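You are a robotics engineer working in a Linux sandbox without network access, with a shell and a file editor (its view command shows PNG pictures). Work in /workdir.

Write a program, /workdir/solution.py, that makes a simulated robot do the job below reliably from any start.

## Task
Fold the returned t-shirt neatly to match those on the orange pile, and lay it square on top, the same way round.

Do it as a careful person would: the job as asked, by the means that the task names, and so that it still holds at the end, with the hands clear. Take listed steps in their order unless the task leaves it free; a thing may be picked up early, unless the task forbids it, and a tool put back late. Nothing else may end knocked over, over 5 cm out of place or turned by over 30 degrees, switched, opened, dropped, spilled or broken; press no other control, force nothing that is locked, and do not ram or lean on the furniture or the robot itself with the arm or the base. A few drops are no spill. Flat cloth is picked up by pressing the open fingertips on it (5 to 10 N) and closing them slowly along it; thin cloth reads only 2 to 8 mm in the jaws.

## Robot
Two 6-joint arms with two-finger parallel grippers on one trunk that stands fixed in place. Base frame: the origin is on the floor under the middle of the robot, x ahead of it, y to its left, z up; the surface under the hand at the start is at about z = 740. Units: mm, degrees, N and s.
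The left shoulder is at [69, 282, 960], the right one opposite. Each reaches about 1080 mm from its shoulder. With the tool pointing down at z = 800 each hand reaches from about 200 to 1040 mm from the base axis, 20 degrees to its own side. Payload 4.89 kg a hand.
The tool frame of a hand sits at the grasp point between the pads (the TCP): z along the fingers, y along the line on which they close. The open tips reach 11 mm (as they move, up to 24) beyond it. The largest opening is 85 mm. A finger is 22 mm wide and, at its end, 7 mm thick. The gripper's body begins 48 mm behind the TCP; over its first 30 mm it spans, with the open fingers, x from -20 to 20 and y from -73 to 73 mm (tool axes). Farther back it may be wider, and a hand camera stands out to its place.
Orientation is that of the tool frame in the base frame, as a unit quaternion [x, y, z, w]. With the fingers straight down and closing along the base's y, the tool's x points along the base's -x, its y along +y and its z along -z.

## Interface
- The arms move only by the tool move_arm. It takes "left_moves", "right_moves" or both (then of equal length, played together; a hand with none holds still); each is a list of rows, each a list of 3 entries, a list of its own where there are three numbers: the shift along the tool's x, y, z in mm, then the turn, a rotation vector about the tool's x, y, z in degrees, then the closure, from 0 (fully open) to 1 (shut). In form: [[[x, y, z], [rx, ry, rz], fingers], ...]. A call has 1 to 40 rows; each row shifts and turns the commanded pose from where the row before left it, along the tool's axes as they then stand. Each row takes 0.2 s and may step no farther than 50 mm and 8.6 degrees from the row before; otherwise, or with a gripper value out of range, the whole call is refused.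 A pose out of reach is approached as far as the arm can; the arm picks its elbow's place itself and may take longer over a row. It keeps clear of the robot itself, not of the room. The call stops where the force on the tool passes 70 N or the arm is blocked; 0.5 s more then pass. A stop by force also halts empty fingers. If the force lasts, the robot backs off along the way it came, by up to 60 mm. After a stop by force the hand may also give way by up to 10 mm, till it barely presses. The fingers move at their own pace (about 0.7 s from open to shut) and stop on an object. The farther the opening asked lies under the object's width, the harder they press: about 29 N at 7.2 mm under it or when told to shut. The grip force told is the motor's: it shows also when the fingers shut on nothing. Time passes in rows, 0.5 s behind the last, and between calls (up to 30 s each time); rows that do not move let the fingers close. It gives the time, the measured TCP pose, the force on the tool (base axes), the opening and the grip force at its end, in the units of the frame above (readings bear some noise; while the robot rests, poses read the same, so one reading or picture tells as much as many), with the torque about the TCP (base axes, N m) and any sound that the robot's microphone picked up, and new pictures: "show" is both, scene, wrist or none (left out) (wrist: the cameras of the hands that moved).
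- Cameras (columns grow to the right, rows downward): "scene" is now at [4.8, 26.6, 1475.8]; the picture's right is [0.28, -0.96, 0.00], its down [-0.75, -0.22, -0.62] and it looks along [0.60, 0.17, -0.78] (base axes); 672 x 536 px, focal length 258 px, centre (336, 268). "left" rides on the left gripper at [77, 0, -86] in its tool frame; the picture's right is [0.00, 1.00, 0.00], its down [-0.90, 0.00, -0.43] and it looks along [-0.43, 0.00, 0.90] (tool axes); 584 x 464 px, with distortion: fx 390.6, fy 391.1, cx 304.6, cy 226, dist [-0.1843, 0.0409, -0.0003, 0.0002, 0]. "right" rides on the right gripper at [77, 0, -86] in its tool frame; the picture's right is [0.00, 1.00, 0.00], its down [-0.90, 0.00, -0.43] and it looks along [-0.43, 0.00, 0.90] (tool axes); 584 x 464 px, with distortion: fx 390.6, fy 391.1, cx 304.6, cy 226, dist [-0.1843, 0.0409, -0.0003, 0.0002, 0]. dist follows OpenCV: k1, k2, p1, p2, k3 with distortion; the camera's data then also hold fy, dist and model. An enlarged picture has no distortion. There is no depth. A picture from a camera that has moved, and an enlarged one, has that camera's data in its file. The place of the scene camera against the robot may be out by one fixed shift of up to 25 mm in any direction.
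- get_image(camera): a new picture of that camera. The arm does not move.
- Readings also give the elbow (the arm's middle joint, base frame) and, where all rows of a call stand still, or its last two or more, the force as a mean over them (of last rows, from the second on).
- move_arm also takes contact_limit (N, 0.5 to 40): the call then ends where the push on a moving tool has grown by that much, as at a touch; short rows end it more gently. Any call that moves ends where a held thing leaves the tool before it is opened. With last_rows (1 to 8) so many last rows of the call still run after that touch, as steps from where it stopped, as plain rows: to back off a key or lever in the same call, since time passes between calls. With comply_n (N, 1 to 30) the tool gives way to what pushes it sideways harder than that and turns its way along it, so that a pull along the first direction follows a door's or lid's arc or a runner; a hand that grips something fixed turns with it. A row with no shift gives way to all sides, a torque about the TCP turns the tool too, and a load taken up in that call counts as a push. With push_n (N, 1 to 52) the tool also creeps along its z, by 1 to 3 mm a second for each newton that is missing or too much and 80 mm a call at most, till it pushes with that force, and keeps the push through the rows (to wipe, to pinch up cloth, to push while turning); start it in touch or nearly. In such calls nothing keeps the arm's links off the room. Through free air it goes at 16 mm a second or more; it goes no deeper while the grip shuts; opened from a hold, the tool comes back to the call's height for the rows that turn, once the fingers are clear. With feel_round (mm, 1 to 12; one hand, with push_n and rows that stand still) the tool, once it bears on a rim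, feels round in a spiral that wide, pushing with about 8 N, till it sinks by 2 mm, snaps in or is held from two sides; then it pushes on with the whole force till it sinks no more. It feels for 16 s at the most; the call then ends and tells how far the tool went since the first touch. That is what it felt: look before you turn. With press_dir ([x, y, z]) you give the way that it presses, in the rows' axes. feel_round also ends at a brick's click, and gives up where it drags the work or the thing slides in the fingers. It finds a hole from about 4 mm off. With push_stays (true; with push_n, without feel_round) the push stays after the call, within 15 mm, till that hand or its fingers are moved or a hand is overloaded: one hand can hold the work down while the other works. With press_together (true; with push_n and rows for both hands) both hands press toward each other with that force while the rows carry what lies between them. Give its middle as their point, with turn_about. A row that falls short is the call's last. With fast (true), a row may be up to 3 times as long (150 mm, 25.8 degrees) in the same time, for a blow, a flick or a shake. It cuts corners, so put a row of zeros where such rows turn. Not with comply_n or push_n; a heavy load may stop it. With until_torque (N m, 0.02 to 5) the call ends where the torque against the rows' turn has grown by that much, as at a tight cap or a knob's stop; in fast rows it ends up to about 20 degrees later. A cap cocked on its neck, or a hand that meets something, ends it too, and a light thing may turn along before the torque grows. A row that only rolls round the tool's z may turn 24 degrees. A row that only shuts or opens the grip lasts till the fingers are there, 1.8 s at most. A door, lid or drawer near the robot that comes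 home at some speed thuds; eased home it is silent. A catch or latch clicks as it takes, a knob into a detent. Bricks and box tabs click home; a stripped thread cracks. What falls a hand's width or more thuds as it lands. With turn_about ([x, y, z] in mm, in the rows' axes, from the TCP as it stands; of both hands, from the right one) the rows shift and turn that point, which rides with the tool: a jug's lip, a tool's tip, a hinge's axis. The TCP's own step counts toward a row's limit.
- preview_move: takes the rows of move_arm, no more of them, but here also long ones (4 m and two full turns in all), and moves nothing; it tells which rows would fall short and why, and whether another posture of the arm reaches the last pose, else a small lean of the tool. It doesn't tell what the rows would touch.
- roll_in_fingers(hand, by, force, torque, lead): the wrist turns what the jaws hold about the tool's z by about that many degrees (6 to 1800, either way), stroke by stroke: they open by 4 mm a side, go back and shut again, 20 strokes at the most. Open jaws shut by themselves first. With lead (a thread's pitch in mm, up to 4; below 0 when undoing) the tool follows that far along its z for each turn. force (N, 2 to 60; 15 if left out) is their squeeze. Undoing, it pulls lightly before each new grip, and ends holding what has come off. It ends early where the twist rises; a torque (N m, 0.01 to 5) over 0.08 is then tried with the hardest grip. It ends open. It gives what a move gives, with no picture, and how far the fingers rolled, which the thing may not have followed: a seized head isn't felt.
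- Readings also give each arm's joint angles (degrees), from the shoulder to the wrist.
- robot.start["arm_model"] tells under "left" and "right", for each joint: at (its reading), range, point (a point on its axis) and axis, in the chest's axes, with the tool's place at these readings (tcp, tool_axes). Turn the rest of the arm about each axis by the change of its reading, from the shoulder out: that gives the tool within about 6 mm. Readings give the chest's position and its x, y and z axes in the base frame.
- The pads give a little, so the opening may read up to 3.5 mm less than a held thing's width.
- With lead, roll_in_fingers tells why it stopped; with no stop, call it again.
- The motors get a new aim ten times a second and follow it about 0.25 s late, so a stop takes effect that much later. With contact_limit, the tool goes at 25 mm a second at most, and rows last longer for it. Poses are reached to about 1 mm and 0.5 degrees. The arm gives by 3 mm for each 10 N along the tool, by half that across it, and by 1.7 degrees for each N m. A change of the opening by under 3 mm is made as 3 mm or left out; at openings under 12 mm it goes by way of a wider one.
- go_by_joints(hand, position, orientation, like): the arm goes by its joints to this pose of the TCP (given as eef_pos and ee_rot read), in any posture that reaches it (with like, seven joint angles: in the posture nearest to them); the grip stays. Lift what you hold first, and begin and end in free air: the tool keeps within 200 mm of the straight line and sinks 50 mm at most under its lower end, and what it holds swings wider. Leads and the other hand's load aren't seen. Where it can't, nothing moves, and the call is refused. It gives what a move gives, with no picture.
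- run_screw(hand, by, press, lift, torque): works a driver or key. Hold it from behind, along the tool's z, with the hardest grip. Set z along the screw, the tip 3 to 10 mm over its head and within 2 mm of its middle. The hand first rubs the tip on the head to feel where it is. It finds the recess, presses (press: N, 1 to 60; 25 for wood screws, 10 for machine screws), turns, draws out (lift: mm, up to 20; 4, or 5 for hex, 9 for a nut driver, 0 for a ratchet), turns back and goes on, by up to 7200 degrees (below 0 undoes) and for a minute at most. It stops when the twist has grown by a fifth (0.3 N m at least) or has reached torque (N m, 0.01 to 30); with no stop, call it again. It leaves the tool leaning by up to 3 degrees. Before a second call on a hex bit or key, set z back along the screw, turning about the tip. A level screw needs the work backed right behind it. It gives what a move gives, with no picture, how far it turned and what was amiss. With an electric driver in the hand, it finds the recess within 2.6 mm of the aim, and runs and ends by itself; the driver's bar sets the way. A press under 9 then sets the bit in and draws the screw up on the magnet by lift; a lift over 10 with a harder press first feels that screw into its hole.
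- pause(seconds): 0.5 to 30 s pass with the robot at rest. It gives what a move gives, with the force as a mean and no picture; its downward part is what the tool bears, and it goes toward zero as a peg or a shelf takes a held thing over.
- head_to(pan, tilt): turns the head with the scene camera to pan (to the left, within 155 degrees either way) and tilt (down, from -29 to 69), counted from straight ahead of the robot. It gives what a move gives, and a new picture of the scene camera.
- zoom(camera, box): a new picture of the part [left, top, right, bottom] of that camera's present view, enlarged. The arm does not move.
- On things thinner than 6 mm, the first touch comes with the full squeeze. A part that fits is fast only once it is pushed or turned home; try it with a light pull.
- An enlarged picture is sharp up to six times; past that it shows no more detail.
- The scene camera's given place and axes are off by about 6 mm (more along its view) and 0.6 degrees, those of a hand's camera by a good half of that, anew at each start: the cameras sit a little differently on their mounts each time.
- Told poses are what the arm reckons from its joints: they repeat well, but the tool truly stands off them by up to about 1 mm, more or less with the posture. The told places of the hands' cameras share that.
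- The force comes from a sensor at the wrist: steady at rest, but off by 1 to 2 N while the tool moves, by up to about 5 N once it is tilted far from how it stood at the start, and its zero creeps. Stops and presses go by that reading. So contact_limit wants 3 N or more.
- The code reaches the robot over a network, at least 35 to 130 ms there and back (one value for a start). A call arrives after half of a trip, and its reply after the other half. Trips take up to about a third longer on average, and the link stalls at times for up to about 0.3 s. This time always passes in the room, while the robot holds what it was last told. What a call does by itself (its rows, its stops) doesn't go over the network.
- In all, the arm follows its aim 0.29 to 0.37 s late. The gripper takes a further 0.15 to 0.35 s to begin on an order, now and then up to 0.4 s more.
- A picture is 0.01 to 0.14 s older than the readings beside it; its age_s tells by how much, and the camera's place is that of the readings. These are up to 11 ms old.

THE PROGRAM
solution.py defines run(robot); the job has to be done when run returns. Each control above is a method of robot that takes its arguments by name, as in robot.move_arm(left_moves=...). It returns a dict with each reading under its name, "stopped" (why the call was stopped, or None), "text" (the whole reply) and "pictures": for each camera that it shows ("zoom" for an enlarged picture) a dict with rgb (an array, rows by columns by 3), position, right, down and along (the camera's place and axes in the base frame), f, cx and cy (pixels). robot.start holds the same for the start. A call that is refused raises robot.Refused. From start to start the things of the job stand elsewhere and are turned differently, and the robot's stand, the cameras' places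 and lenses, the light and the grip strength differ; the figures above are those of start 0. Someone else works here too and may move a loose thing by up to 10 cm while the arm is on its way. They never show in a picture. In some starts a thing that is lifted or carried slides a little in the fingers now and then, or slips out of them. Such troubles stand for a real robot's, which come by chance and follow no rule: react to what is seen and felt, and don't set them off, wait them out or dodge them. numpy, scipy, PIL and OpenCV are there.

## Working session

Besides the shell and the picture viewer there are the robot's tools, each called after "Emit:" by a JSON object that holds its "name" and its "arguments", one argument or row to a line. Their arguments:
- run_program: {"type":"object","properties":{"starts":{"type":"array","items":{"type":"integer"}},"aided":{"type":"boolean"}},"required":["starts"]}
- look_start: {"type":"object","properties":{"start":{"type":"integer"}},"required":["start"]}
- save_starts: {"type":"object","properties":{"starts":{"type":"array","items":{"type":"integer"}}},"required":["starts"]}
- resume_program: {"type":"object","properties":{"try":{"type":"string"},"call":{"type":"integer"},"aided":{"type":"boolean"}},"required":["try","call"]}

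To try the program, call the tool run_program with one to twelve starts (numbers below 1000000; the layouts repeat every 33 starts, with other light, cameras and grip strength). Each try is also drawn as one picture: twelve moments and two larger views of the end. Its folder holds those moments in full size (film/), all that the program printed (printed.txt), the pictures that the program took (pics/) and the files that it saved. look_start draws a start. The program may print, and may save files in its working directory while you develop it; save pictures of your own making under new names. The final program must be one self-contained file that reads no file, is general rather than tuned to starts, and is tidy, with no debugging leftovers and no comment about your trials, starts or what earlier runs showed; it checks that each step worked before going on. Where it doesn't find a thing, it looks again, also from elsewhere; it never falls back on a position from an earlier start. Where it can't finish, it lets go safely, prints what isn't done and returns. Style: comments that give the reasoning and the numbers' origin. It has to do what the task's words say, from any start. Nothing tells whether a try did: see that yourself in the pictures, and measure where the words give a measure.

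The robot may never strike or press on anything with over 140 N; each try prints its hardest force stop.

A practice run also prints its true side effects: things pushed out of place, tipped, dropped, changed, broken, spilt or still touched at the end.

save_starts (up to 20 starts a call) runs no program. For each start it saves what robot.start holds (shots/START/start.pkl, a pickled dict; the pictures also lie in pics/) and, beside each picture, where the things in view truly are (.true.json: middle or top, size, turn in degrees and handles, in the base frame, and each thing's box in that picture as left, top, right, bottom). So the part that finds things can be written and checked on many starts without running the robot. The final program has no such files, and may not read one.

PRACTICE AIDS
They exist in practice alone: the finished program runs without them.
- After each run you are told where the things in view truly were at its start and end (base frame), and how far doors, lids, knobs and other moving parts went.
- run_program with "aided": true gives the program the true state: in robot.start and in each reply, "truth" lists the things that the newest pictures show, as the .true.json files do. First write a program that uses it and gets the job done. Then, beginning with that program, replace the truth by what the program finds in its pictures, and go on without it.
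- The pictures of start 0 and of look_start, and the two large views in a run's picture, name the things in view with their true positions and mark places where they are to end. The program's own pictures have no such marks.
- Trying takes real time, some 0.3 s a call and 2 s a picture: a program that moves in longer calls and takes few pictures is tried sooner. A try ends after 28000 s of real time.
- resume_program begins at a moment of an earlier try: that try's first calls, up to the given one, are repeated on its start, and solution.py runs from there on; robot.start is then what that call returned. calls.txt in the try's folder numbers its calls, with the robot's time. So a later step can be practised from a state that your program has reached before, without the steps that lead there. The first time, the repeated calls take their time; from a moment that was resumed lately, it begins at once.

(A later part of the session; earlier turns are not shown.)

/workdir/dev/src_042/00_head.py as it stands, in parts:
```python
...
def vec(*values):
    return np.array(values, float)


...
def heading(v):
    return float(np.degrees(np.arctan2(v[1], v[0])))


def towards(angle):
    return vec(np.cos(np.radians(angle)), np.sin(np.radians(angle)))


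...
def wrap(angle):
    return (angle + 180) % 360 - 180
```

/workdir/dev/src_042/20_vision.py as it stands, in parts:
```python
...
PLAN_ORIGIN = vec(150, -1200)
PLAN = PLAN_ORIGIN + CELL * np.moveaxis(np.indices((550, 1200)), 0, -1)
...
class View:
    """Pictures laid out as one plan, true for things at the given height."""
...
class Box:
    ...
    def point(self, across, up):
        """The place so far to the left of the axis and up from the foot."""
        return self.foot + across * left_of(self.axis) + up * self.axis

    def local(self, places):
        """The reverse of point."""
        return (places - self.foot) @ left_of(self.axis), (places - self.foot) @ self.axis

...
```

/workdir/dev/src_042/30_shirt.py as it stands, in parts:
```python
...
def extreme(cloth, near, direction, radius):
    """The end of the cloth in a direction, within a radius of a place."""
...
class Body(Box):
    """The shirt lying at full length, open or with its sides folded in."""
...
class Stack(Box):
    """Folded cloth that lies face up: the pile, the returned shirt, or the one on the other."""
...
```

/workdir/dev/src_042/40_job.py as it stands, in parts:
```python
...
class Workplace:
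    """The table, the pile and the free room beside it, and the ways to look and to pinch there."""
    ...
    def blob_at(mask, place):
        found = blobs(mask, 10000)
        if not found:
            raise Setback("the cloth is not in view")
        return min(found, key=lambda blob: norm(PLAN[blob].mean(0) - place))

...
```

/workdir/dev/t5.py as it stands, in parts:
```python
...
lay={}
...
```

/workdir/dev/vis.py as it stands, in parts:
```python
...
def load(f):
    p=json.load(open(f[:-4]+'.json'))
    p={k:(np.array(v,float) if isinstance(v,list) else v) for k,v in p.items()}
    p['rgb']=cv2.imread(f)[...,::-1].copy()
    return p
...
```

```bash
cd /workdir; ls shots/2/pics | head; python3 -c "
import json,glob
for t in json.load(open(glob.glob('shots/2/pics/*scene*.true.json')[0])): print(t)
"; cat dev/lib.py; cat dev/t5.py | head -40; python3 -c "
import pickle;d=pickle.load(open('dev/lay.pkl','rb'));print(type(d));print(list(d.items())[:3] if isinstance(d,dict) else d[:3])"; grep "^pile" runs/042_start*/log.txt | awk -F: '!s[$1]++' | cut -c9-200
```

```text
000_left.json
000_left.png
000_left.true.json
000_right.json
000_right.png
000_right.true.json
000_scene.json
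000_scene.png
000_scene.true.json
time_s
things
import glob,pickle,json,os,cv2,numpy as np
src=''.join(open(f).read() for f in sorted(glob.glob('/workdir/src/*.py')))
exec(src,globals())
def load_pic(path):
    d=json.load(open(path[:-4]+'.json')); 
    p={k:(np.array(v) if isinstance(v,list) else v) for k,v in d.items()}
    p['rgb']=cv2.imread(path)[...,::-1].copy(); return p
exec(open('/workdir/dev/lib.py').read())
import re as _re
def log(*a): pass
def log_call(*a): pass
lay={}
for d in sorted(glob.glob('/workdir/runs/01[3458]_start*')):
    try: t=open(d+'/log.txt').read()
    except: continue
    a=_re.search(r'table near (\S+) far (\S+) ends (\S+) (\S+),',t); b=_re.search(r'pile \[\s*(\S+)\s+(\S+)\] dir (\S+)',t)
    if a and b: lay[int(d.split('start')[1])]=[float(x) for x in a.groups()+b.groups()]
pickle.dump(lay,open('/workdir/dev/lay.pkl','wb'))
class FB(Stack):
    def __init__(s,c,ang,L,W,h=38):
        s.axis=towards(ang); s.length=L; s.width=W; s.foot=np.array(c,float)-s.axis*L/2; s.centre=np.array(c,float); s.height=h; s.view=None
class FR:
    def head_to(s,**k): pass
ims=[]
for s,(near,far,l,r,px,py,pa) in sorted(lay.items()):
    pl=Workplace.__new__(Workplace); pl.robot=FR(); pl.near,pl.far=near,far; pl.ends={'left':l,'right':r}; pl.front=max(near,390.)
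    pl.pile=FB((px,py),pa,218,180); pl.carrier='left' if py>0 else 'right'; pl.choose_work_place()
    pl.arms=None
    foot=pl.front+55; pull=np.clip(490-foot,20,70)
    packet=FB((foot+pull+187-111,pl.middle),180,222,185)
    st=Stacking(pl); route=st.route(packet); hand=pl.carrier
    first,last=route[0][1],route[-1][1]
    grip=pinch_pose(hand,packet.point(0,6),packet.axis,(first-last)/2); tw=grip[3]-first
    path=[pose(sp,108,c+tw) for sp,c in route]
    for up,h,lean in ((80,70,15),(40,45,28),(18.5,18,35)): path.append(pose(pl.pile.point(0,up),38+h,last+tw,lean*pl.pile.axis))
    rolls=[];leans=[]
    for p in [grip]+path:
        try: q=leaned_into_reach(hand,p); leans.append(int(norm(q[4:]-p[4:])))
        except Setback: leans.append(-1); q=p
        rolls.append(int(q[3]-arm_plane(hand,q)[0]))
    print(s,'room',np.round(pl.room),'w',round(pl.room[1]-pl.room[0]),'mid',round(pl.middle),pl.roomy_side,'heads',[int(c) for _,c in route],'rolls',rolls,'leans',leans)
    im=np.full((300,480,3),40,np.uint8); P=lambda p:(int((900-p[1])/4.3),int((1350-p[0])/4.3))
    cv2.polylines(im,[np.array([P(p) for p in [(near,l),(far,l),(far,r),(near,r)]])],True,(200,200,200))
    cv2.polylines(im,[np.array([P(p) for p in pl.pile.corners()])],True,(0,128,255),2)
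    cv2.polylines(im,[np.array([P(p) for p in packet.corners()])],True,(0,255,0),1)
    for sp,c in route:
        b=FB(sp-towards(c)*95,c,190,185); cv2.polylines(im,[np.array([P(p) for p in b.corners()])],True,(255,200,0),1); cv2.circle(im,P(sp),3,(0,0,255),-1)
<class 'dict'>
[(0, [358.0, 1068.0, 414.0, -796.0, 703.0, -439.0, 31.5]), (1, [514.0, 1210.0, 358.0, -840.0, 843.0, -589.0, 11.5]), (10, [410.0, 1108.0, 260.0, -936.0, 602.0, -672.0, -22.2])]
_start0/log.txt:pile [ 703. -440.] dir 31.9 size 220 x 181 h 40.0 fill 0.95 print 5372 [ 5. 47.] [([703.0, -441.0, 771.0], 32.0), ([709.0, -436.0, 750.0], 29.0)]
_start1/log.txt:pile [ 842. -590.] dir 11.7 size 213 x 176 h 40.0 fill 0.95 print 5464 [ 5. 45.] [([840.0, -588.0, 771.0], 12.0), ([850.0, -576.0, 750.0], 9.0)]
_start12/log.txt:pile [736. 567.] dir -167.4 size 216 x 177 h 40.0 fill 0.95 print 5388 [ 6. 46.] [([734.0, 566.0, 771.0], 192.0), ([724.0, 553.0, 750.0], 190.0)]
_start15/log.txt:pile [850. 468.] dir 178.9 size 219 x 178 h 40.0 fill 0.95 print 5192 [ 6. 46.] [([854.0, 467.0, 771.0], 179.0), ([844.0, 466.0, 750.0], 176.0)]
_start17/log.txt:pile [ 555. -686.] dir 30.3 size 215 x 177 h 40.0 fill 0.95 print 5520 [ 5. 46.] [([558.0, -690.0, 771.0], 30.0), ([564.0, -686.0, 750.0], 28.0)]
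_start19/log.txt:pile [ 501. -646.] dir -30.9 size 218 x 178 h 40.0 fill 0.94 print 5468 [ 6. 46.] [([504.0, -644.0, 771.0], -31.0), ([512.0, -641.0, 750.0], -34.0)]
_start2/log.txt:pile [ 778. -570.] dir 9.9 size 219 x 180 h 40.0 fill 0.95 print 5588 [ 6. 47.] [([779.0, -575.0, 771.0], 10.0), ([790.0, -563.0, 750.0], 7.0)]
_start24/log.txt:pile [ 549. -513.] dir 18.1 size 216 x 177 h 40.0 fill 0.95 print 5420 [ 6. 46.] [([550.0, -512.0, 771.0], 18.0), ([559.0, -501.0, 750.0], 15.0)]
_start27/log.txt:pile [ 569. -703.] dir 24.3 size 216 x 177 h 40.0 fill 0.95 print 5272 [ 6. 46.] [([567.0, -701.0, 771.0], 24.0), ([575.0, -694.0, 750.0], 22.0)]
_start3/log.txt:pile [ 596. -844.] dir -10.4 size 220 x 181 h 40.0 fill 0.95 print 5092 [ 6. 47.] [([598.0, -839.0, 771.0], -10.0), ([608.0, -842.0, 750.0], -13.0)]
_start7/log.txt:pile [ 689. -439.] dir 28.2 size 214 x 176 h 40.0 fill 0.95 print 5552 [ 5. 46.] [([695.0, -441.0, 771.0], 28.0), ([701.0, -436.0, 750.0], 26.0)]
_start9/log.txt:pile [ 581. -896.] dir 27.3 size 214 x 175 h 40.0 fill 0.95 print 5828 [ 5. 45.] [([583.0, -898.0, 771.0], 27.0), ([590.0, -893.0, 750.0], 25.0)]
```

```bash
cd /workdir; python3 -c "
import json,glob
for t in json.load(open('shots/2/pics/000_scene.true.json'))['things']: print(t)
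"; python3 - <<'E'
import pickle
d=pickle.load(open('/workdir/dev/lay.pkl','rb'))
for k,v in sorted(d.items()): print(k,v)
E
python3 - <<'E'
import json,glob
out={}
for s in range(33):
    for f in glob.glob(f'/workdir/shots/{s}/pics/*.true.json'):
        for t in json.load(open(f))['things']:
            if t['name'].startswith('folded') and t['centre'][2]>760: out[s]=(t['centre'][:2],t['yaw']+90,t['size'])
print(out)
E
```

```text
{'name': 'returned t-shirt', 'centre': [757.0, 44.0, 762.0], 'corners': [[676.0, 113.0, 746.0], [708.0, -84.0, 773.0], [883.0, 83.0, 747.0], [760.0, 165.0, 764.0]], 'top_z': 803.0, 'own_corners': [[719.0, 72.0, 741.0], [747.0, 31.0, 762.0], [687.0, 125.0, 743.0], [711.0, -23.0, 741.0]], 'lies_open': 0.24, 'neck': [870.0, 102.0, 744.0], 'box': [313, 248, 379, 288]}
{'name': 'folded orange t-shirt', 'centre': [779.0, -575.0, 771.0], 'size': [189.0, 229.0, 21.0], 'yaw': -80.0, 'tilt': 0, 'foot_top_z': [761.0, 782.0], 'box': [478, 252, 551, 296]}
{'name': 'folded orange t-shirt', 'centre': [790.0, -563.0, 750.0], 'size': [189.0, 229.0, 21.0], 'yaw': -83.0, 'tilt': 0, 'foot_top_z': [738.0, 762.0], 'box': [474, 258, 545, 299]}
0 [358.0, 1068.0, 414.0, -796.0, 703.0, -439.0, 31.5]
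1 [514.0, 1210.0, 358.0, -840.0, 843.0, -589.0, 11.5]
2 [508.0, 1220.0, 420.0, -790.0, 777.0, -570.0, 9.6]
3 [308.0, 1012.0, 110.0, -1084.0, 596.0, -844.0, -10.4]
4 [414.0, 1106.0, 304.0, -888.0, 733.0, -599.0, 23.5]
7 [358.0, 1060.0, 408.0, -776.0, 689.0, -438.0, 28.2]
9 [312.0, 1010.0, 108.0, -1086.0, 581.0, -895.0, 27.1]
10 [410.0, 1108.0, 260.0, -936.0, 602.0, -672.0, -22.2]
11 [514.0, 1208.0, 310.0, -888.0, 788.0, -567.0, 28.5]
12 [338.0, 1036.0, 836.0, -358.0, 735.0, 566.0, -167.6]
14 [456.0, 1158.0, 252.0, -930.0, 754.0, -699.0, 32.1]
17 [312.0, 1010.0, 314.0, -882.0, 556.0, -686.0, 30.2]
19 [312.0, 1008.0, 258.0, -934.0, 501.0, -646.0, -31.1]
22 [460.0, 1158.0, 210.0, -980.0, 666.0, -651.0, -8.4]
24 [364.0, 1056.0, 362.0, -838.0, 549.0, -513.0, 18.0]
27 [368.0, 1060.0, 298.0, -894.0, 570.0, -702.0, 24.2]
30 [460.0, 1162.0, 360.0, -842.0, 649.0, -479.0, 5.6]
{2: ([779.0, -575.0], 10.0, [189.0, 229.0, 21.0]), 3: ([598.0, -839.0], -10.0, [189.0, 229.0, 21.0]), 7: ([695.0, -441.0], 28.0, [189.0, 229.0, 21.0]), 11: ([786.0, -564.0], 29.0, [189.0, 229.0, 21.0]), 13: ([695.0, -473.0], 5.0, [189.0, 229.0, 21.0]), 16: ([555.0, -369.0], -28.0, [189.0, 229.0, 21.0]), 18: ([675.0, -618.0], -13.0, [189.0, 229.0, 21.0]), 19: ([504.0, -644.0], -31.0, [189.0, 229.0, 21.0]), 22: ([670.0, -655.0], -8.0, [189.0, 229.0, 21.0]), 26: ([575.0, -646.0], -7.0, [189.0, 229.0, 21.0]), 28: ([690.0, -640.0], -9.0, [189.0, 229.0, 21.0]), 29: ([641.0, -667.0], -27.0, [189.0, 229.0, 21.0]), 30: ([647.0, -480.0], 6.0, [189.0, 229.0, 21.0])}
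```

```bash
cd /workdir; cat > dev/t7.py <<'E'
exec(open('/workdir/dev/lib.py').read())
import ast,sys
def log(*a): pass
rows=[]
for d in sorted(glob.glob('/workdir/runs/%s_start*'%sys.argv[1]),key=lambda d:int(d.split('start')[1])):
    L=open(d+'/log.txt').read().splitlines(); body=None
    for i,l in enumerate(L):
        m=re.match(r'view (v\d+_body)',l)
        if m: body=m[1]
        m=re.match(r'view (v\d+_packet)',l)
        if m and body:
            b=pickle.load(open(d+'/'+body+'.pkl','rb')); v=View(b['pictures'],10); cl=Workplace.blob_at(v.cloth,b['centre']); s=Body(cl,vec(1,0)); body=None
            ac,up=s.local(s.neck); A,U=s.local(PLAN[cl])
            cen=lambda u:(lambda c:((c.min()+c.max())/2,np.ptp(c)))(A[abs(U-u)<5])
            p=pickle.load(open(d+'/'+m[1]+'.pkl','rb')); v=View(p['pictures'],21)
            t=re.match(r'packet t=\d+ (\[\[.*\]\]) (\[.*?\])',L[i+1]); n=np.array(ast.literal_eval(t[2]))[:2]
            k=Stack(v,Workplace.blob_at(v.cloth,n+(100,0)),27)
            top=k.point(0,k.length); nk=np.array([extreme(k.cloth,top,towards(heading(k.axis)+turn),150) for turn in (15,-15)])
            r=[ac.mean(),cen(s.length-55)[0],cen(s.length-120)[0],up[0]-up[1],cen(s.length-55)[1],s.width,k.width,k.length,k.local(n)[0],k.local(k.print_at)[0],*k.local(nk)[0],wrap(heading(k.axis)-180-heading(s.axis))]
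            rows.append(r); print(d[-7:],np.round(r).astype(int))
R=np.array(rows)
for cols in ([0,3],[1,3],[2,3],[0,1,3]):
    X=np.c_[R[:,cols],np.ones(len(R))]; c=np.linalg.lstsq(X,R[:,8],rcond=None)[0]; print(cols,c.round(2),(R[:,8]-X@c).std().round(1))
E
echo "neck sh55 sh120 skew w55 W pW pL trueneck print nk nk turn"; python3 dev/t7.py 042
```

```text
neck sh55 sh120 skew w55 W pW pL trueneck print nk nk turn
_start0 [-14  -8  -5 -11 190 190 206 225  28  21  72 -26   4]
_start1 [  9   3   4   2 174 169 173 215  -5   0  54 -66  -1]
_start1 [  6   0   0  -6 176 175 173 220 -23 -10  48 -73  -2]
_start1 [ -3  -3  -1   7 179 171 177 215  -9   7  58 -58   5]
_start1 [ -3  -4  -3  -2 182 178 174 215 -14  -4  76 -60   2]
_start2 [ -4  -1   0   3 176 181 194 222  10   7  68 -51   2]
_start3 [  3  -4  -1  13 178 179 187 225 -28  -9  40 -73   0]
_start7 [ -3   2  -1   3 162 170 183 218  10   4  58 -53   0]
_start9 [ -5  -1   0   8 163 165 163 215   1   2  50 -64  -1]
start12 [ -6  -4  -3  -1 172 175 183 220  14  12  60 -36   1]
start15 [  2  -1   1   7 174 169 171 226  -4   3  57 -63  -1]
start17 [  1   2   1   4 164 168 170 206  -4   2  63 -71   1]
start17 [  2  -3  -2   6 172 173 173 214  -7   9  57 -63   2]
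start17 [ -7  -7  -5   3 175 178 176 213   3   5  55 -49   1]
start17 [ -6  -8  -5   7 167 175 179 221 -13   3  59 -67   1]
start19 [ 13   0   0   4 171 172 182 222 -27 -15  64 -72   2]
start24 [-10  -8  -5  14 187 185 189 221  -9   5  59 -57   1]
start27 [  3  -4  -2  14 175 173 169 216  -7  -4  48 -64  -2]
start27 [ -1  -4  -2   2 182 171 166 219 -11   2  55 -63  -1]
start27 [ -7  -4  -1   2 178 173 171 220   2   5  66 -45   0]
start27 [  4  -2   0  12 181 177 177 219 -16  -3  60 -63   0]
[0, 3] [-1.28 -0.74 -3.63] 8.8
[1, 3] [-0.82 -1.05 -3.  ] 11.6
[2, 3] [-1.2  -0.98 -2.75] 11.6
[0, 1, 3] [-2.13  2.2  -0.45  0.26] 7.4
```

```bash
cd /workdir; cat > dev/t8.py <<'E'
exec(open('/workdir/dev/lib.py').read())
import ast,sys
def log(*a): pass
rows=[]
for d in sorted(glob.glob('/workdir/runs/%s_start*'%sys.argv[1]),key=lambda d:int(d.split('start')[1])):
    L=open(d+'/log.txt').read().splitlines(); seq=[]
    for i,l in enumerate(L):
        m=re.match(r'view (v\d+_body)',l)
        if m:
            t=re.match(r'body t=\d+ (\[\[.*\]\]) (\[.*?\])',L[i+1]); n=np.array(ast.literal_eval(t[2]))[:2]; c=np.array(ast.literal_eval(t[1]))[:,:2]
            b=pickle.load(open(d+'/'+m[1]+'.pkl','rb')); v=View(b['pictures'],10); cl=Workplace.blob_at(v.cloth,b['centre']); s=Body(cl,vec(1,0))
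            seq.append((s,n,c))
        m=re.match(r'view (v\d+_packet)',l)
        if m and seq:
            p=pickle.load(open(d+'/'+m[1]+'.pkl','rb')); v=View(p['pictures'],21)
            t=re.match(r'packet t=\d+ (\[\[.*\]\]) (\[.*?\])',L[i+1]); n=np.array(ast.literal_eval(t[2]))[:2]; c=np.array(ast.literal_eval(t[1]))[:,:2]
            k=Stack(v,Workplace.blob_at(v.cloth,n+(100,0)),27)
            o=[x for x in seq if x[0].width>290][-1]; s,sn,sc=seq[-1]
            r=[o[0].local(o[1])[0],o[0].local(o[0].neck)[0].mean(),s.local(sn)[0],s.local(s.neck)[0].mean(),s.local(n)[0],s.local(c[:2].mean(0))[0]-s.local(sc[:2].mean(0))[0],-k.local(n)[0],-np.diff(s.local(s.neck)[1])[0],k.local(n)[1]-k.length]
            rows.append(r); print(d[-7:],np.round(r).astype(int)); seq=[]
R=np.array(rows); print(R.mean(0).round(1),R.std(0).round(1)); print(np.corrcoef(R.T).round(2))
E
echo "open:true,seen  strip:true,seen  after(neck in strip frame) hemshift  neck-in-packet(robot left) skew"; python3 dev/t8.py 042
```

```text
open:true,seen  strip:true,seen  after(neck in strip frame) hemshift  neck-in-packet(robot left) skew
_start0 [  8   9 -15 -14 -29  18 -28 -11  -4]
_start1 [-1 -2  6  9 12  9  5  2 -5]
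_start1 [ -7 -17  18   6  25   3  23  -6  -3]
_start1 [ 9  7  0 -3 -6  9  9  7 -2]
_start1 [-6 -5  5 -3  9  8 14 -2 -7]
_start2 [  4   1  -3  -4  -8  11 -10   3 -10]
_start3 [  7   0   8   3   7 -29  28  13 -14]
_start7 [ -2  -3  -5  -3 -10   8 -10   3  -7]
_start9 [-13 -11  -8  -5  -7  -9  -1   8  -8]
start12 [  1   2  -9  -6 -11  10 -14  -1  -3]
start15 [  0   2   0   2   8   1   4   7 -18]
start17 [  4   5  -1   1  -3  -6   4   4 -11]
start17 [ 0  4 -3  2  2 -3  7  6 -9]
start17 [  9  11 -10  -7  -4   8  -3   3 -10]
start17 [  9   9  -8  -6  -7 -21  13   7 -12]
start19 [ -5  -7  17  13  12 -28  27   4  -8]
start24 [ -1   8 -21 -10 -19 -34   9  14  -6]
start27 [  0   0   1   3  -1 -18   7  14  -7]
start27 [ 3  1  4 -1 11  6 11  2 -5]
start27 [  7   3  -1  -7 -11  -5  -2   2  -1]
start27 [10 12  3  4  8 -1 16 12 -3]
[ 1.6  1.4 -1.  -1.2 -1.  -3.   5.2  4.3 -7.3] [ 6.   7.   9.1  6.4 12.  14.5 13.4  6.   4. ]
[[ 1.    0.84 -0.25 -0.31 -0.31  0.11 -0.16  0.1   0.05]
 [ 0.84  1.   -0.6  -0.47 -0.54  0.02 -0.3   0.25 -0.03]
 [-0.25 -0.6   1.    0.86  0.89 -0.05  0.67 -0.09  0.02]
 [-0.31 -0.47  0.86  1.    0.85 -0.23  0.68  0.21 -0.15]
 [-0.31 -0.54  0.89  0.85  1.   -0.06  0.75  0.04 -0.12]
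 [ 0.11  0.02 -0.05 -0.23 -0.06  1.   -0.61 -0.71  0.31]
 [-0.16 -0.3   0.67  0.68  0.75 -0.61  1.    0.46 -0.17]
 [ 0.1   0.25 -0.09  0.21  0.04 -0.71  0.46  1.   -0.33]
 [ 0.05 -0.03  0.02 -0.15 -0.12  0.31 -0.17 -0.33  1.  ]]
```

```bash
cd /workdir; cat > dev/t9.py <<'E'
exec(open('/workdir/dev/lib.py').read())
import ast,sys
def log(*a): pass
rows=[]
for s,k in ((0,0),(1,1),(19,0),(24,0)):
    d='/workdir/runs/042_start%d'%s
    L=open(d+'/log.txt').read().splitlines(); seq=[]; out=[]
    for i,l in enumerate(L):
        m=re.match(r'view (v\d+_body)',l)
        if m:
            t=re.match(r'body t=\d+ (\[\[.*\]\]) (\[.*?\])',L[i+1]); seq.append((m[1],np.array(ast.literal_eval(t[2]))[:2]))
        if re.match(r'view (v\d+_packet)',l) and seq: out.append(seq); seq=[]
    ims=[]
    for name,n in out[k][-5:][:4] if s in (0,19) else out[k][-4:]:
        b=pickle.load(open(d+'/'+name+'.pkl','rb')); v=View(b['pictures'],10); cl=Workplace.blob_at(v.cloth,b['centre']); B=Body(cl,vec(1,0))
        im=cv2.resize(np.clip(v.rgb[...,::-1]*1.2,0,255).astype(np.uint8),None,fx=2,fy=2,interpolation=cv2.INTER_CUBIC)
        P=lambda p:tuple(int(x) for x in (p-PLAN_ORIGIN)[::-1])
        cv2.line(im,P(B.foot),P(B.point(0,B.length)),(0,255,0),1)
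        for q in B.neck: cv2.circle(im,P(q),3,(0,255,0),1)
        cv2.circle(im,P(n),3,(255,255,255),1)
        c=(B.centre-PLAN_ORIGIN).astype(int); w=260 if B.width>290 else 190
        ims.append(im[c[0]-235:c[0]+235,c[1]-w:c[1]+w][::-1,::-1])
    rows.append(np.hstack(ims))
W=max(r.shape[1] for r in rows)
cv2.imwrite('/workdir/out/a.png',np.vstack([np.pad(r,((0,0),(0,W-r.shape[1]),(0,0))) for r in rows]))
E
python3 dev/t9.py
```

```text
(no output)
```

View /workdir/out/a.png

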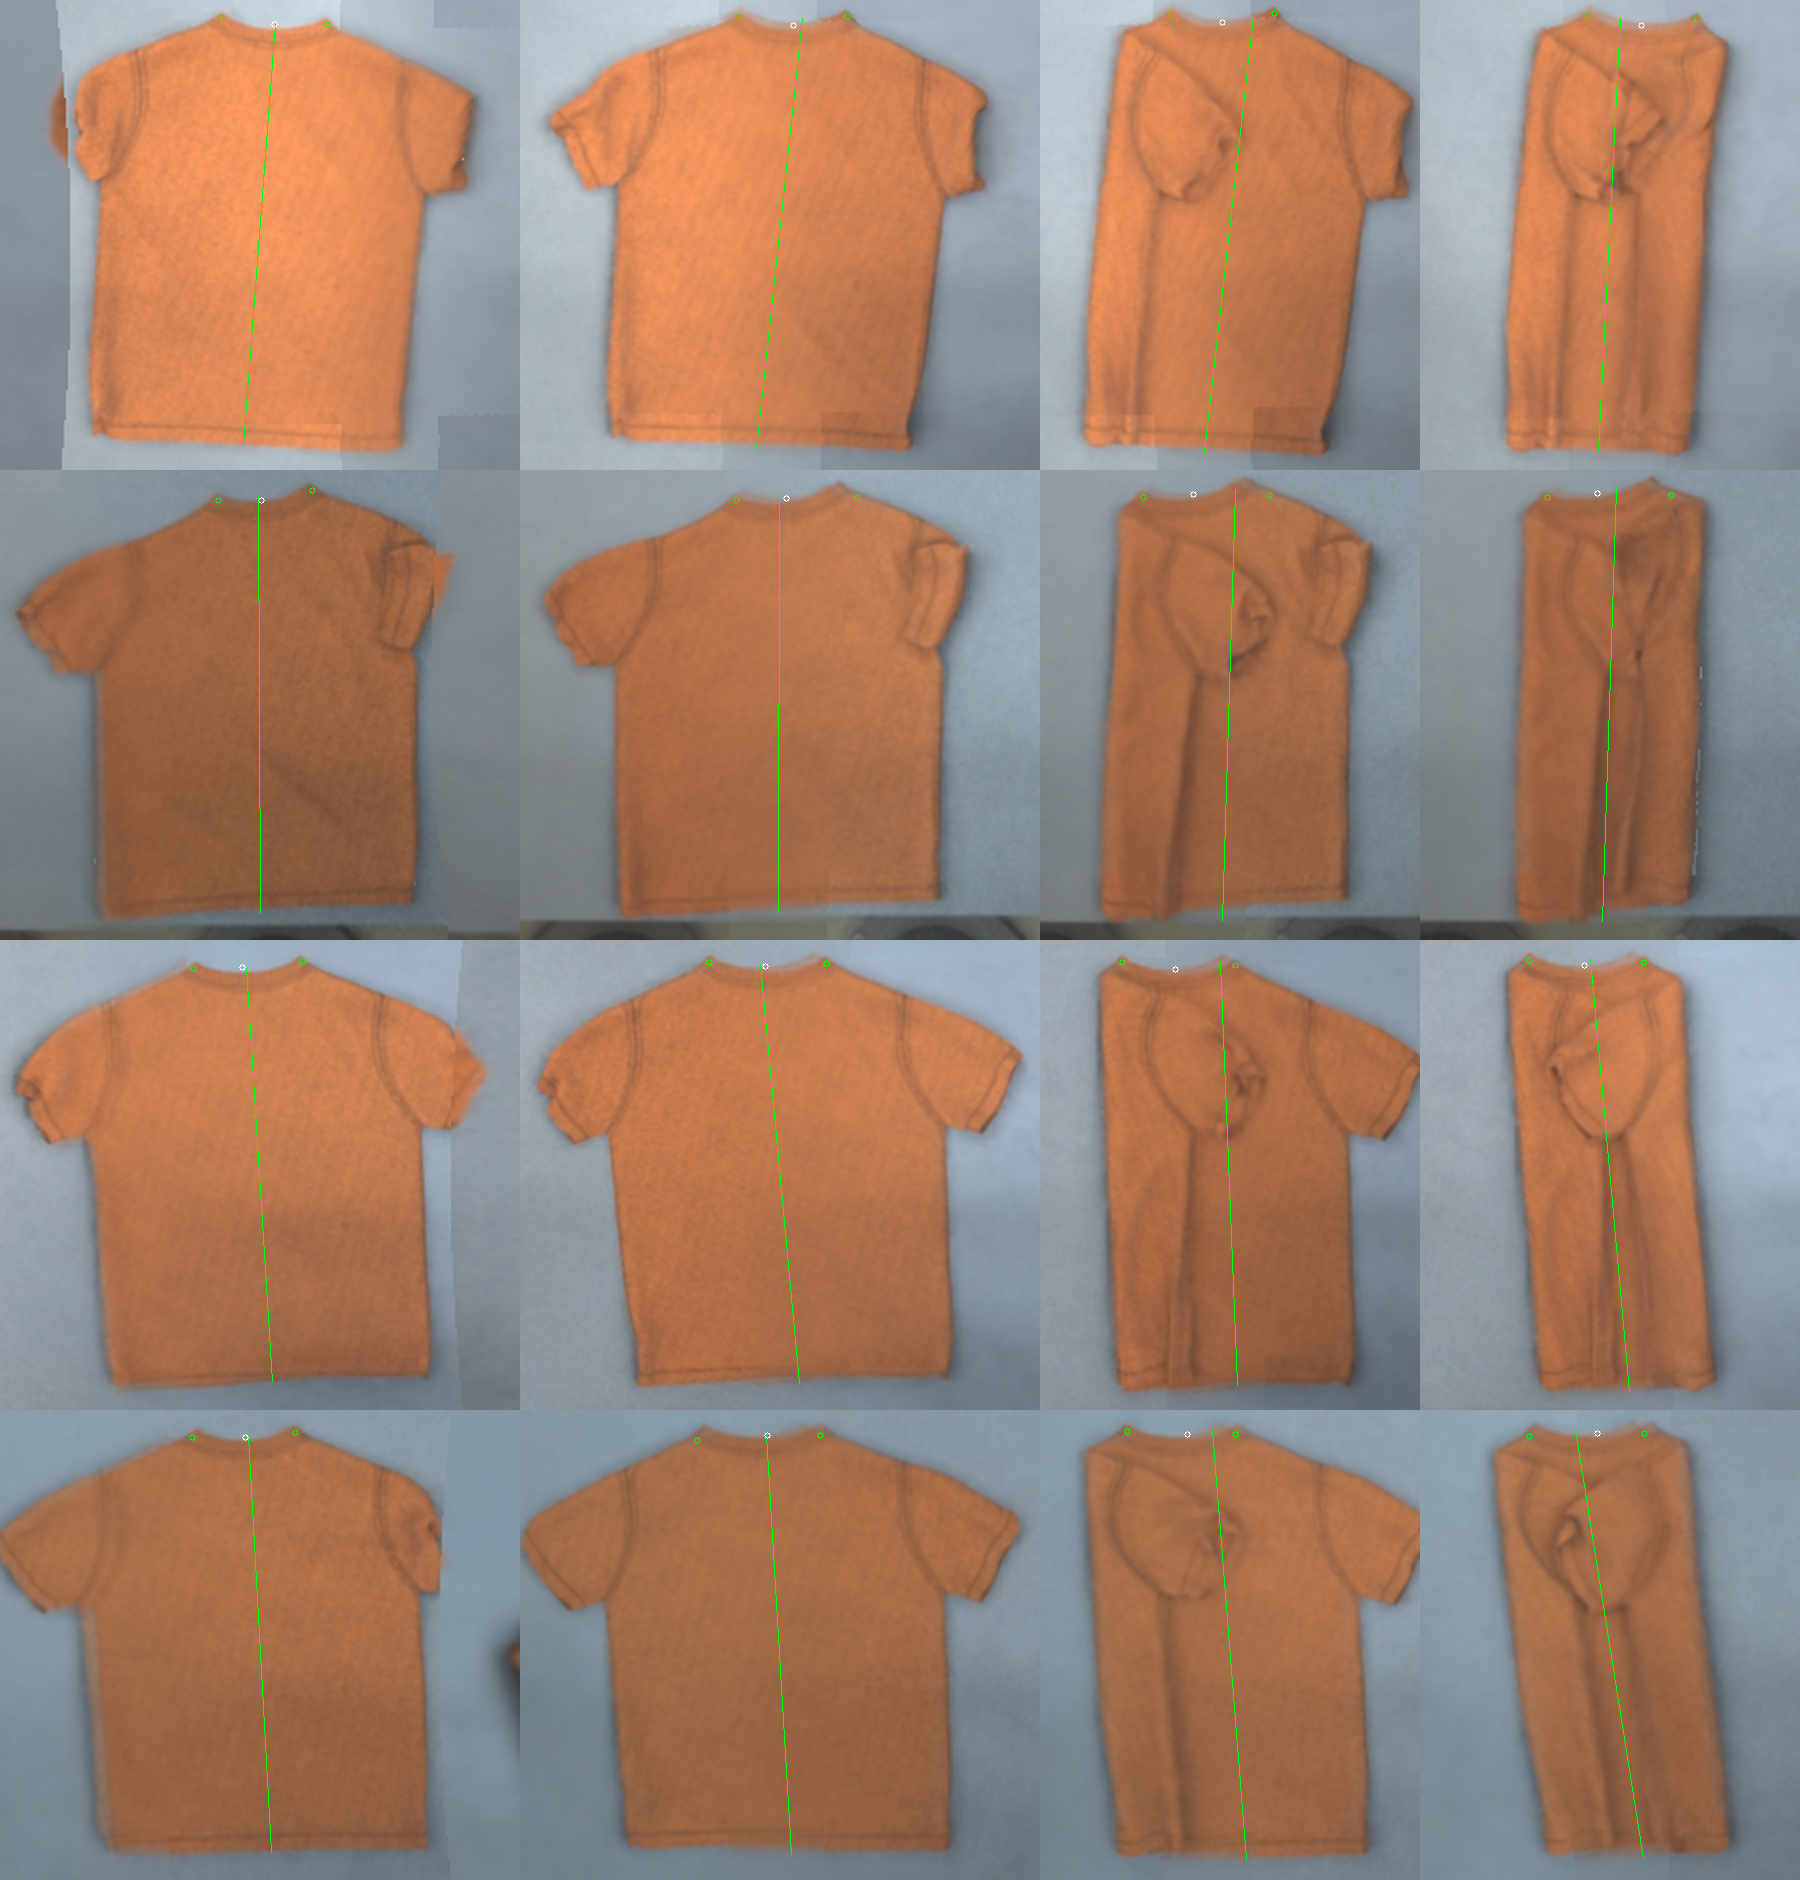

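```bash
cd /workdir; cat > dev/t10.py <<'E'
exec(open('/workdir/dev/lib.py').read())
import ast,sys
def log(*a): pass
if not os.path.exists('/workdir/dev/necks.pkl'):
    D=[]
    for d in sorted(glob.glob('/workdir/runs/042_start*')+glob.glob('/workdir/runs/029_start*')):
        L=open(d+'/log.txt').read().splitlines()
        for i,l in enumerate(L[:-1]):
            m=re.match(r'view (v\d+_(body|packet|stack))',l); t=re.match(r'(?:body|packet|stack) t=\d+ (\[\[.*\]\]) (\[.*?\])',L[i+1])
            if m and t:
                n=np.array(ast.literal_eval(t[2]))[:2]; b=pickle.load(open(d+'/'+m[1]+'.pkl','rb'))
                try:
                    if m[2]=='body': v=View(b['pictures'],10); cl=Workplace.blob_at(v.cloth,b['centre']); s=Body(cl,vec(1,0))
                    else: v=View(b['pictures'],b['h']-6); cl=Workplace.blob_at(v.cloth,n); s=Stack(v,cl,b['h'])
                except Exception as e: continue
                A,U=s.local(PLAN[cl]); k=U>s.length-70
                nk=s.neck if m[2]=='body' else np.array([extreme(cl,s.point(0,s.length),towards(heading(s.axis)+turn),150) for turn in (15,-15)])
                D.append(dict(name=d[-12:]+m[1],kind=m[2],W=s.width,L=s.length,A=A[k],U=U[k],true=s.local(n),old=s.local(nk)))
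    pickle.dump(D,open('/workdir/dev/necks.pkl','wb'))
D=pickle.load(open('/workdir/dev/necks.pkl','rb'))
def prof(d,a): return np.array([d['U'][abs(d['A']-x)<2].max(initial=-1e3) for x in a])
a=np.arange(-100,101,4.)
P=np.array([prof(d,a+d['true'][0])-d['true'][1] for d in D if d['W']>290 and d['kind']=='body'])
print(dict(zip(a.astype(int),np.median(P,0).round(0))))
def fit(d,R,half=51,dip=10,slope=.5):
    x=np.arange(-R,R+1,3.); T=np.where(abs(x)<half,dip*((x/half)**2-1),(half-abs(x))*slope); best=None
    grid=np.arange(-140,141,1.); H=prof(d,grid)
    for c in range(-55,56):
        h=np.interp(c+x,grid,H)-T; p=np.polyfit(x,h,1); e=np.abs(h-np.polyval(p,x)).mean()
        if best is None or e<best[0]: best=e,c,p
    return best
for kind,sel in (('open',lambda d:d['kind']=='body' and d['W']>290),('half',lambda d:d['kind']=='body' and 215<d['W']<290),('strip',lambda d:d['kind']=='body' and d['W']<215),('packet',lambda d:d['kind']=='packet'),('stack',lambda d:d['kind']=='stack')):
    S=[d for d in D if sel(d)]; e=np.array([d['old'][0].mean()-d['true'][0] for d in S]); print(kind,len(S),'old %.1f sd %.1f max %.0f'%(e.mean(),e.std(),abs(e).max()),end=' | ')
    for R in (60,66,75):
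        F=[fit(d,R) for d in S]; e=np.array([f[1]-d['true'][0] for f,d in zip(F,S)]); u=np.array([f[2][1]-d['true'][1] for f,d in zip(F,S)]); print(R,'%.1f sd %.1f max %.0f up %.1f sd %.1f res %.1f %.1f'%(e.mean(),e.std(),abs(e).max(),u.mean(),u.std(),np.mean([f[0] for f in F]),max(f[0] for f in F)),end=' | ')
    print()
E
time python3 dev/t10.py
```

```text
{np.int64(-100): np.float64(-18.0), np.int64(-96): np.float64(-16.0), np.int64(-92): np.float64(-14.0), np.int64(-88): np.float64(-13.0), np.int64(-84): np.float64(-12.0), np.int64(-80): np.float64(-10.0), np.int64(-76): np.float64(-8.0), np.int64(-72): np.float64(-6.0), np.int64(-68): np.float64(-4.0), np.int64(-64): np.float64(-1.0), np.int64(-60): np.float64(2.0), np.int64(-56): np.float64(4.0), np.int64(-52): np.float64(5.0), np.int64(-48): np.float64(5.0), np.int64(-44): np.float64(4.0), np.int64(-40): np.float64(2.0), np.int64(-36): np.float64(-0.0), np.int64(-32): np.float64(-1.0), np.int64(-28): np.float64(-2.0), np.int64(-24): np.float64(-3.0), np.int64(-20): np.float64(-4.0), np.int64(-16): np.float64(-4.0), np.int64(-12): np.float64(-5.0), np.int64(-8): np.float64(-6.0), np.int64(-4): np.float64(-6.0), np.int64(0): np.float64(-6.0), np.int64(4): np.float64(-6.0), np.int64(8): np.float64(-6.0), np.int64(12): np.float64(-5.0), np.int64(16): np.float64(-5.0), np.int64(20): np.float64(-4.0), np.int64(24): np.float64(-3.0), np.int64(28): np.float64(-3.0), np.int64(32): np.float64(-2.0), np.int64(36): np.float64(-0.0), np.int64(40): np.float64(2.0), np.int64(44): np.float64(4.0), np.int64(48): np.float64(6.0), np.int64(52): np.float64(6.0), np.int64(56): np.float64(4.0), np.int64(60): np.float64(3.0), np.int64(64): np.float64(-1.0), np.int64(68): np.float64(-3.0), np.int64(72): np.float64(-5.0), np.int64(76):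 np.float64(-6.0), np.int64(80): np.float64(-8.0), np.int64(84): np.float64(-10.0), np.int64(88): np.float64(-11.0), np.int64(92): np.float64(-13.0), np.int64(96): np.float64(-14.0), np.int64(100): np.float64(-16.0)}
open 66 old -0.3 sd 4.3 max 14 | 60 -0.5 sd 4.8 max 15 up 5.2 sd 2.3 res 1.3 3.0 | 66 0.2 sd 3.6 max 11 up 5.3 sd 2.3 res 1.4 3.1 | 75 -0.0 sd 3.6 max 11 up 5.3 sd 2.2 res 1.4 2.9 | 
half 33 old -0.8 sd 4.8 max 14 | 60 -1.1 sd 17.4 max 98 up 5.0 sd 2.1 res 1.3 2.9 | 66 1.7 sd 2.4 max 6 up 5.2 sd 2.0 res 1.3 2.8 | 75 0.8 sd 2.8 max 6 up 5.3 sd 2.0 res 1.4 2.6 | 
strip 36 old 0.5 sd 4.7 max 13 | 60 1.1 sd 4.5 max 13 up 5.2 sd 1.9 res 1.2 2.8 | 66 1.1 sd 3.8 max 13 up 5.2 sd 1.9 res 1.3 2.8 | 75 1.0 sd 3.2 max 8 up 5.2 sd 1.9 res 1.3 2.7 | 
packet 70 old 4.1 sd 8.0 max 23 | 60 0.8 sd 4.3 max 11 up 5.1 sd 2.8 res 1.4 2.8 | 66 1.0 sd 4.5 max 11 up 5.0 sd 2.9 res 1.5 2.7 | 75 1.6 sd 4.6 max 12 up 5.1 sd 3.0 res 1.7 3.1 | 
stack 30 old 3.5 sd 9.6 max 20 | 60 -0.6 sd 8.3 max 26 up 4.0 sd 5.1 res 1.7 4.1 | 66 -0.0 sd 7.5 max 25 up 3.9 sd 5.0 res 1.9 4.6 | 75 0.9 sd 5.4 max 14 up 4.2 sd 4.8 res 2.3 6.6 | 
real	1m52.228s
user	1m52.235s
sys	0m5.233s
```

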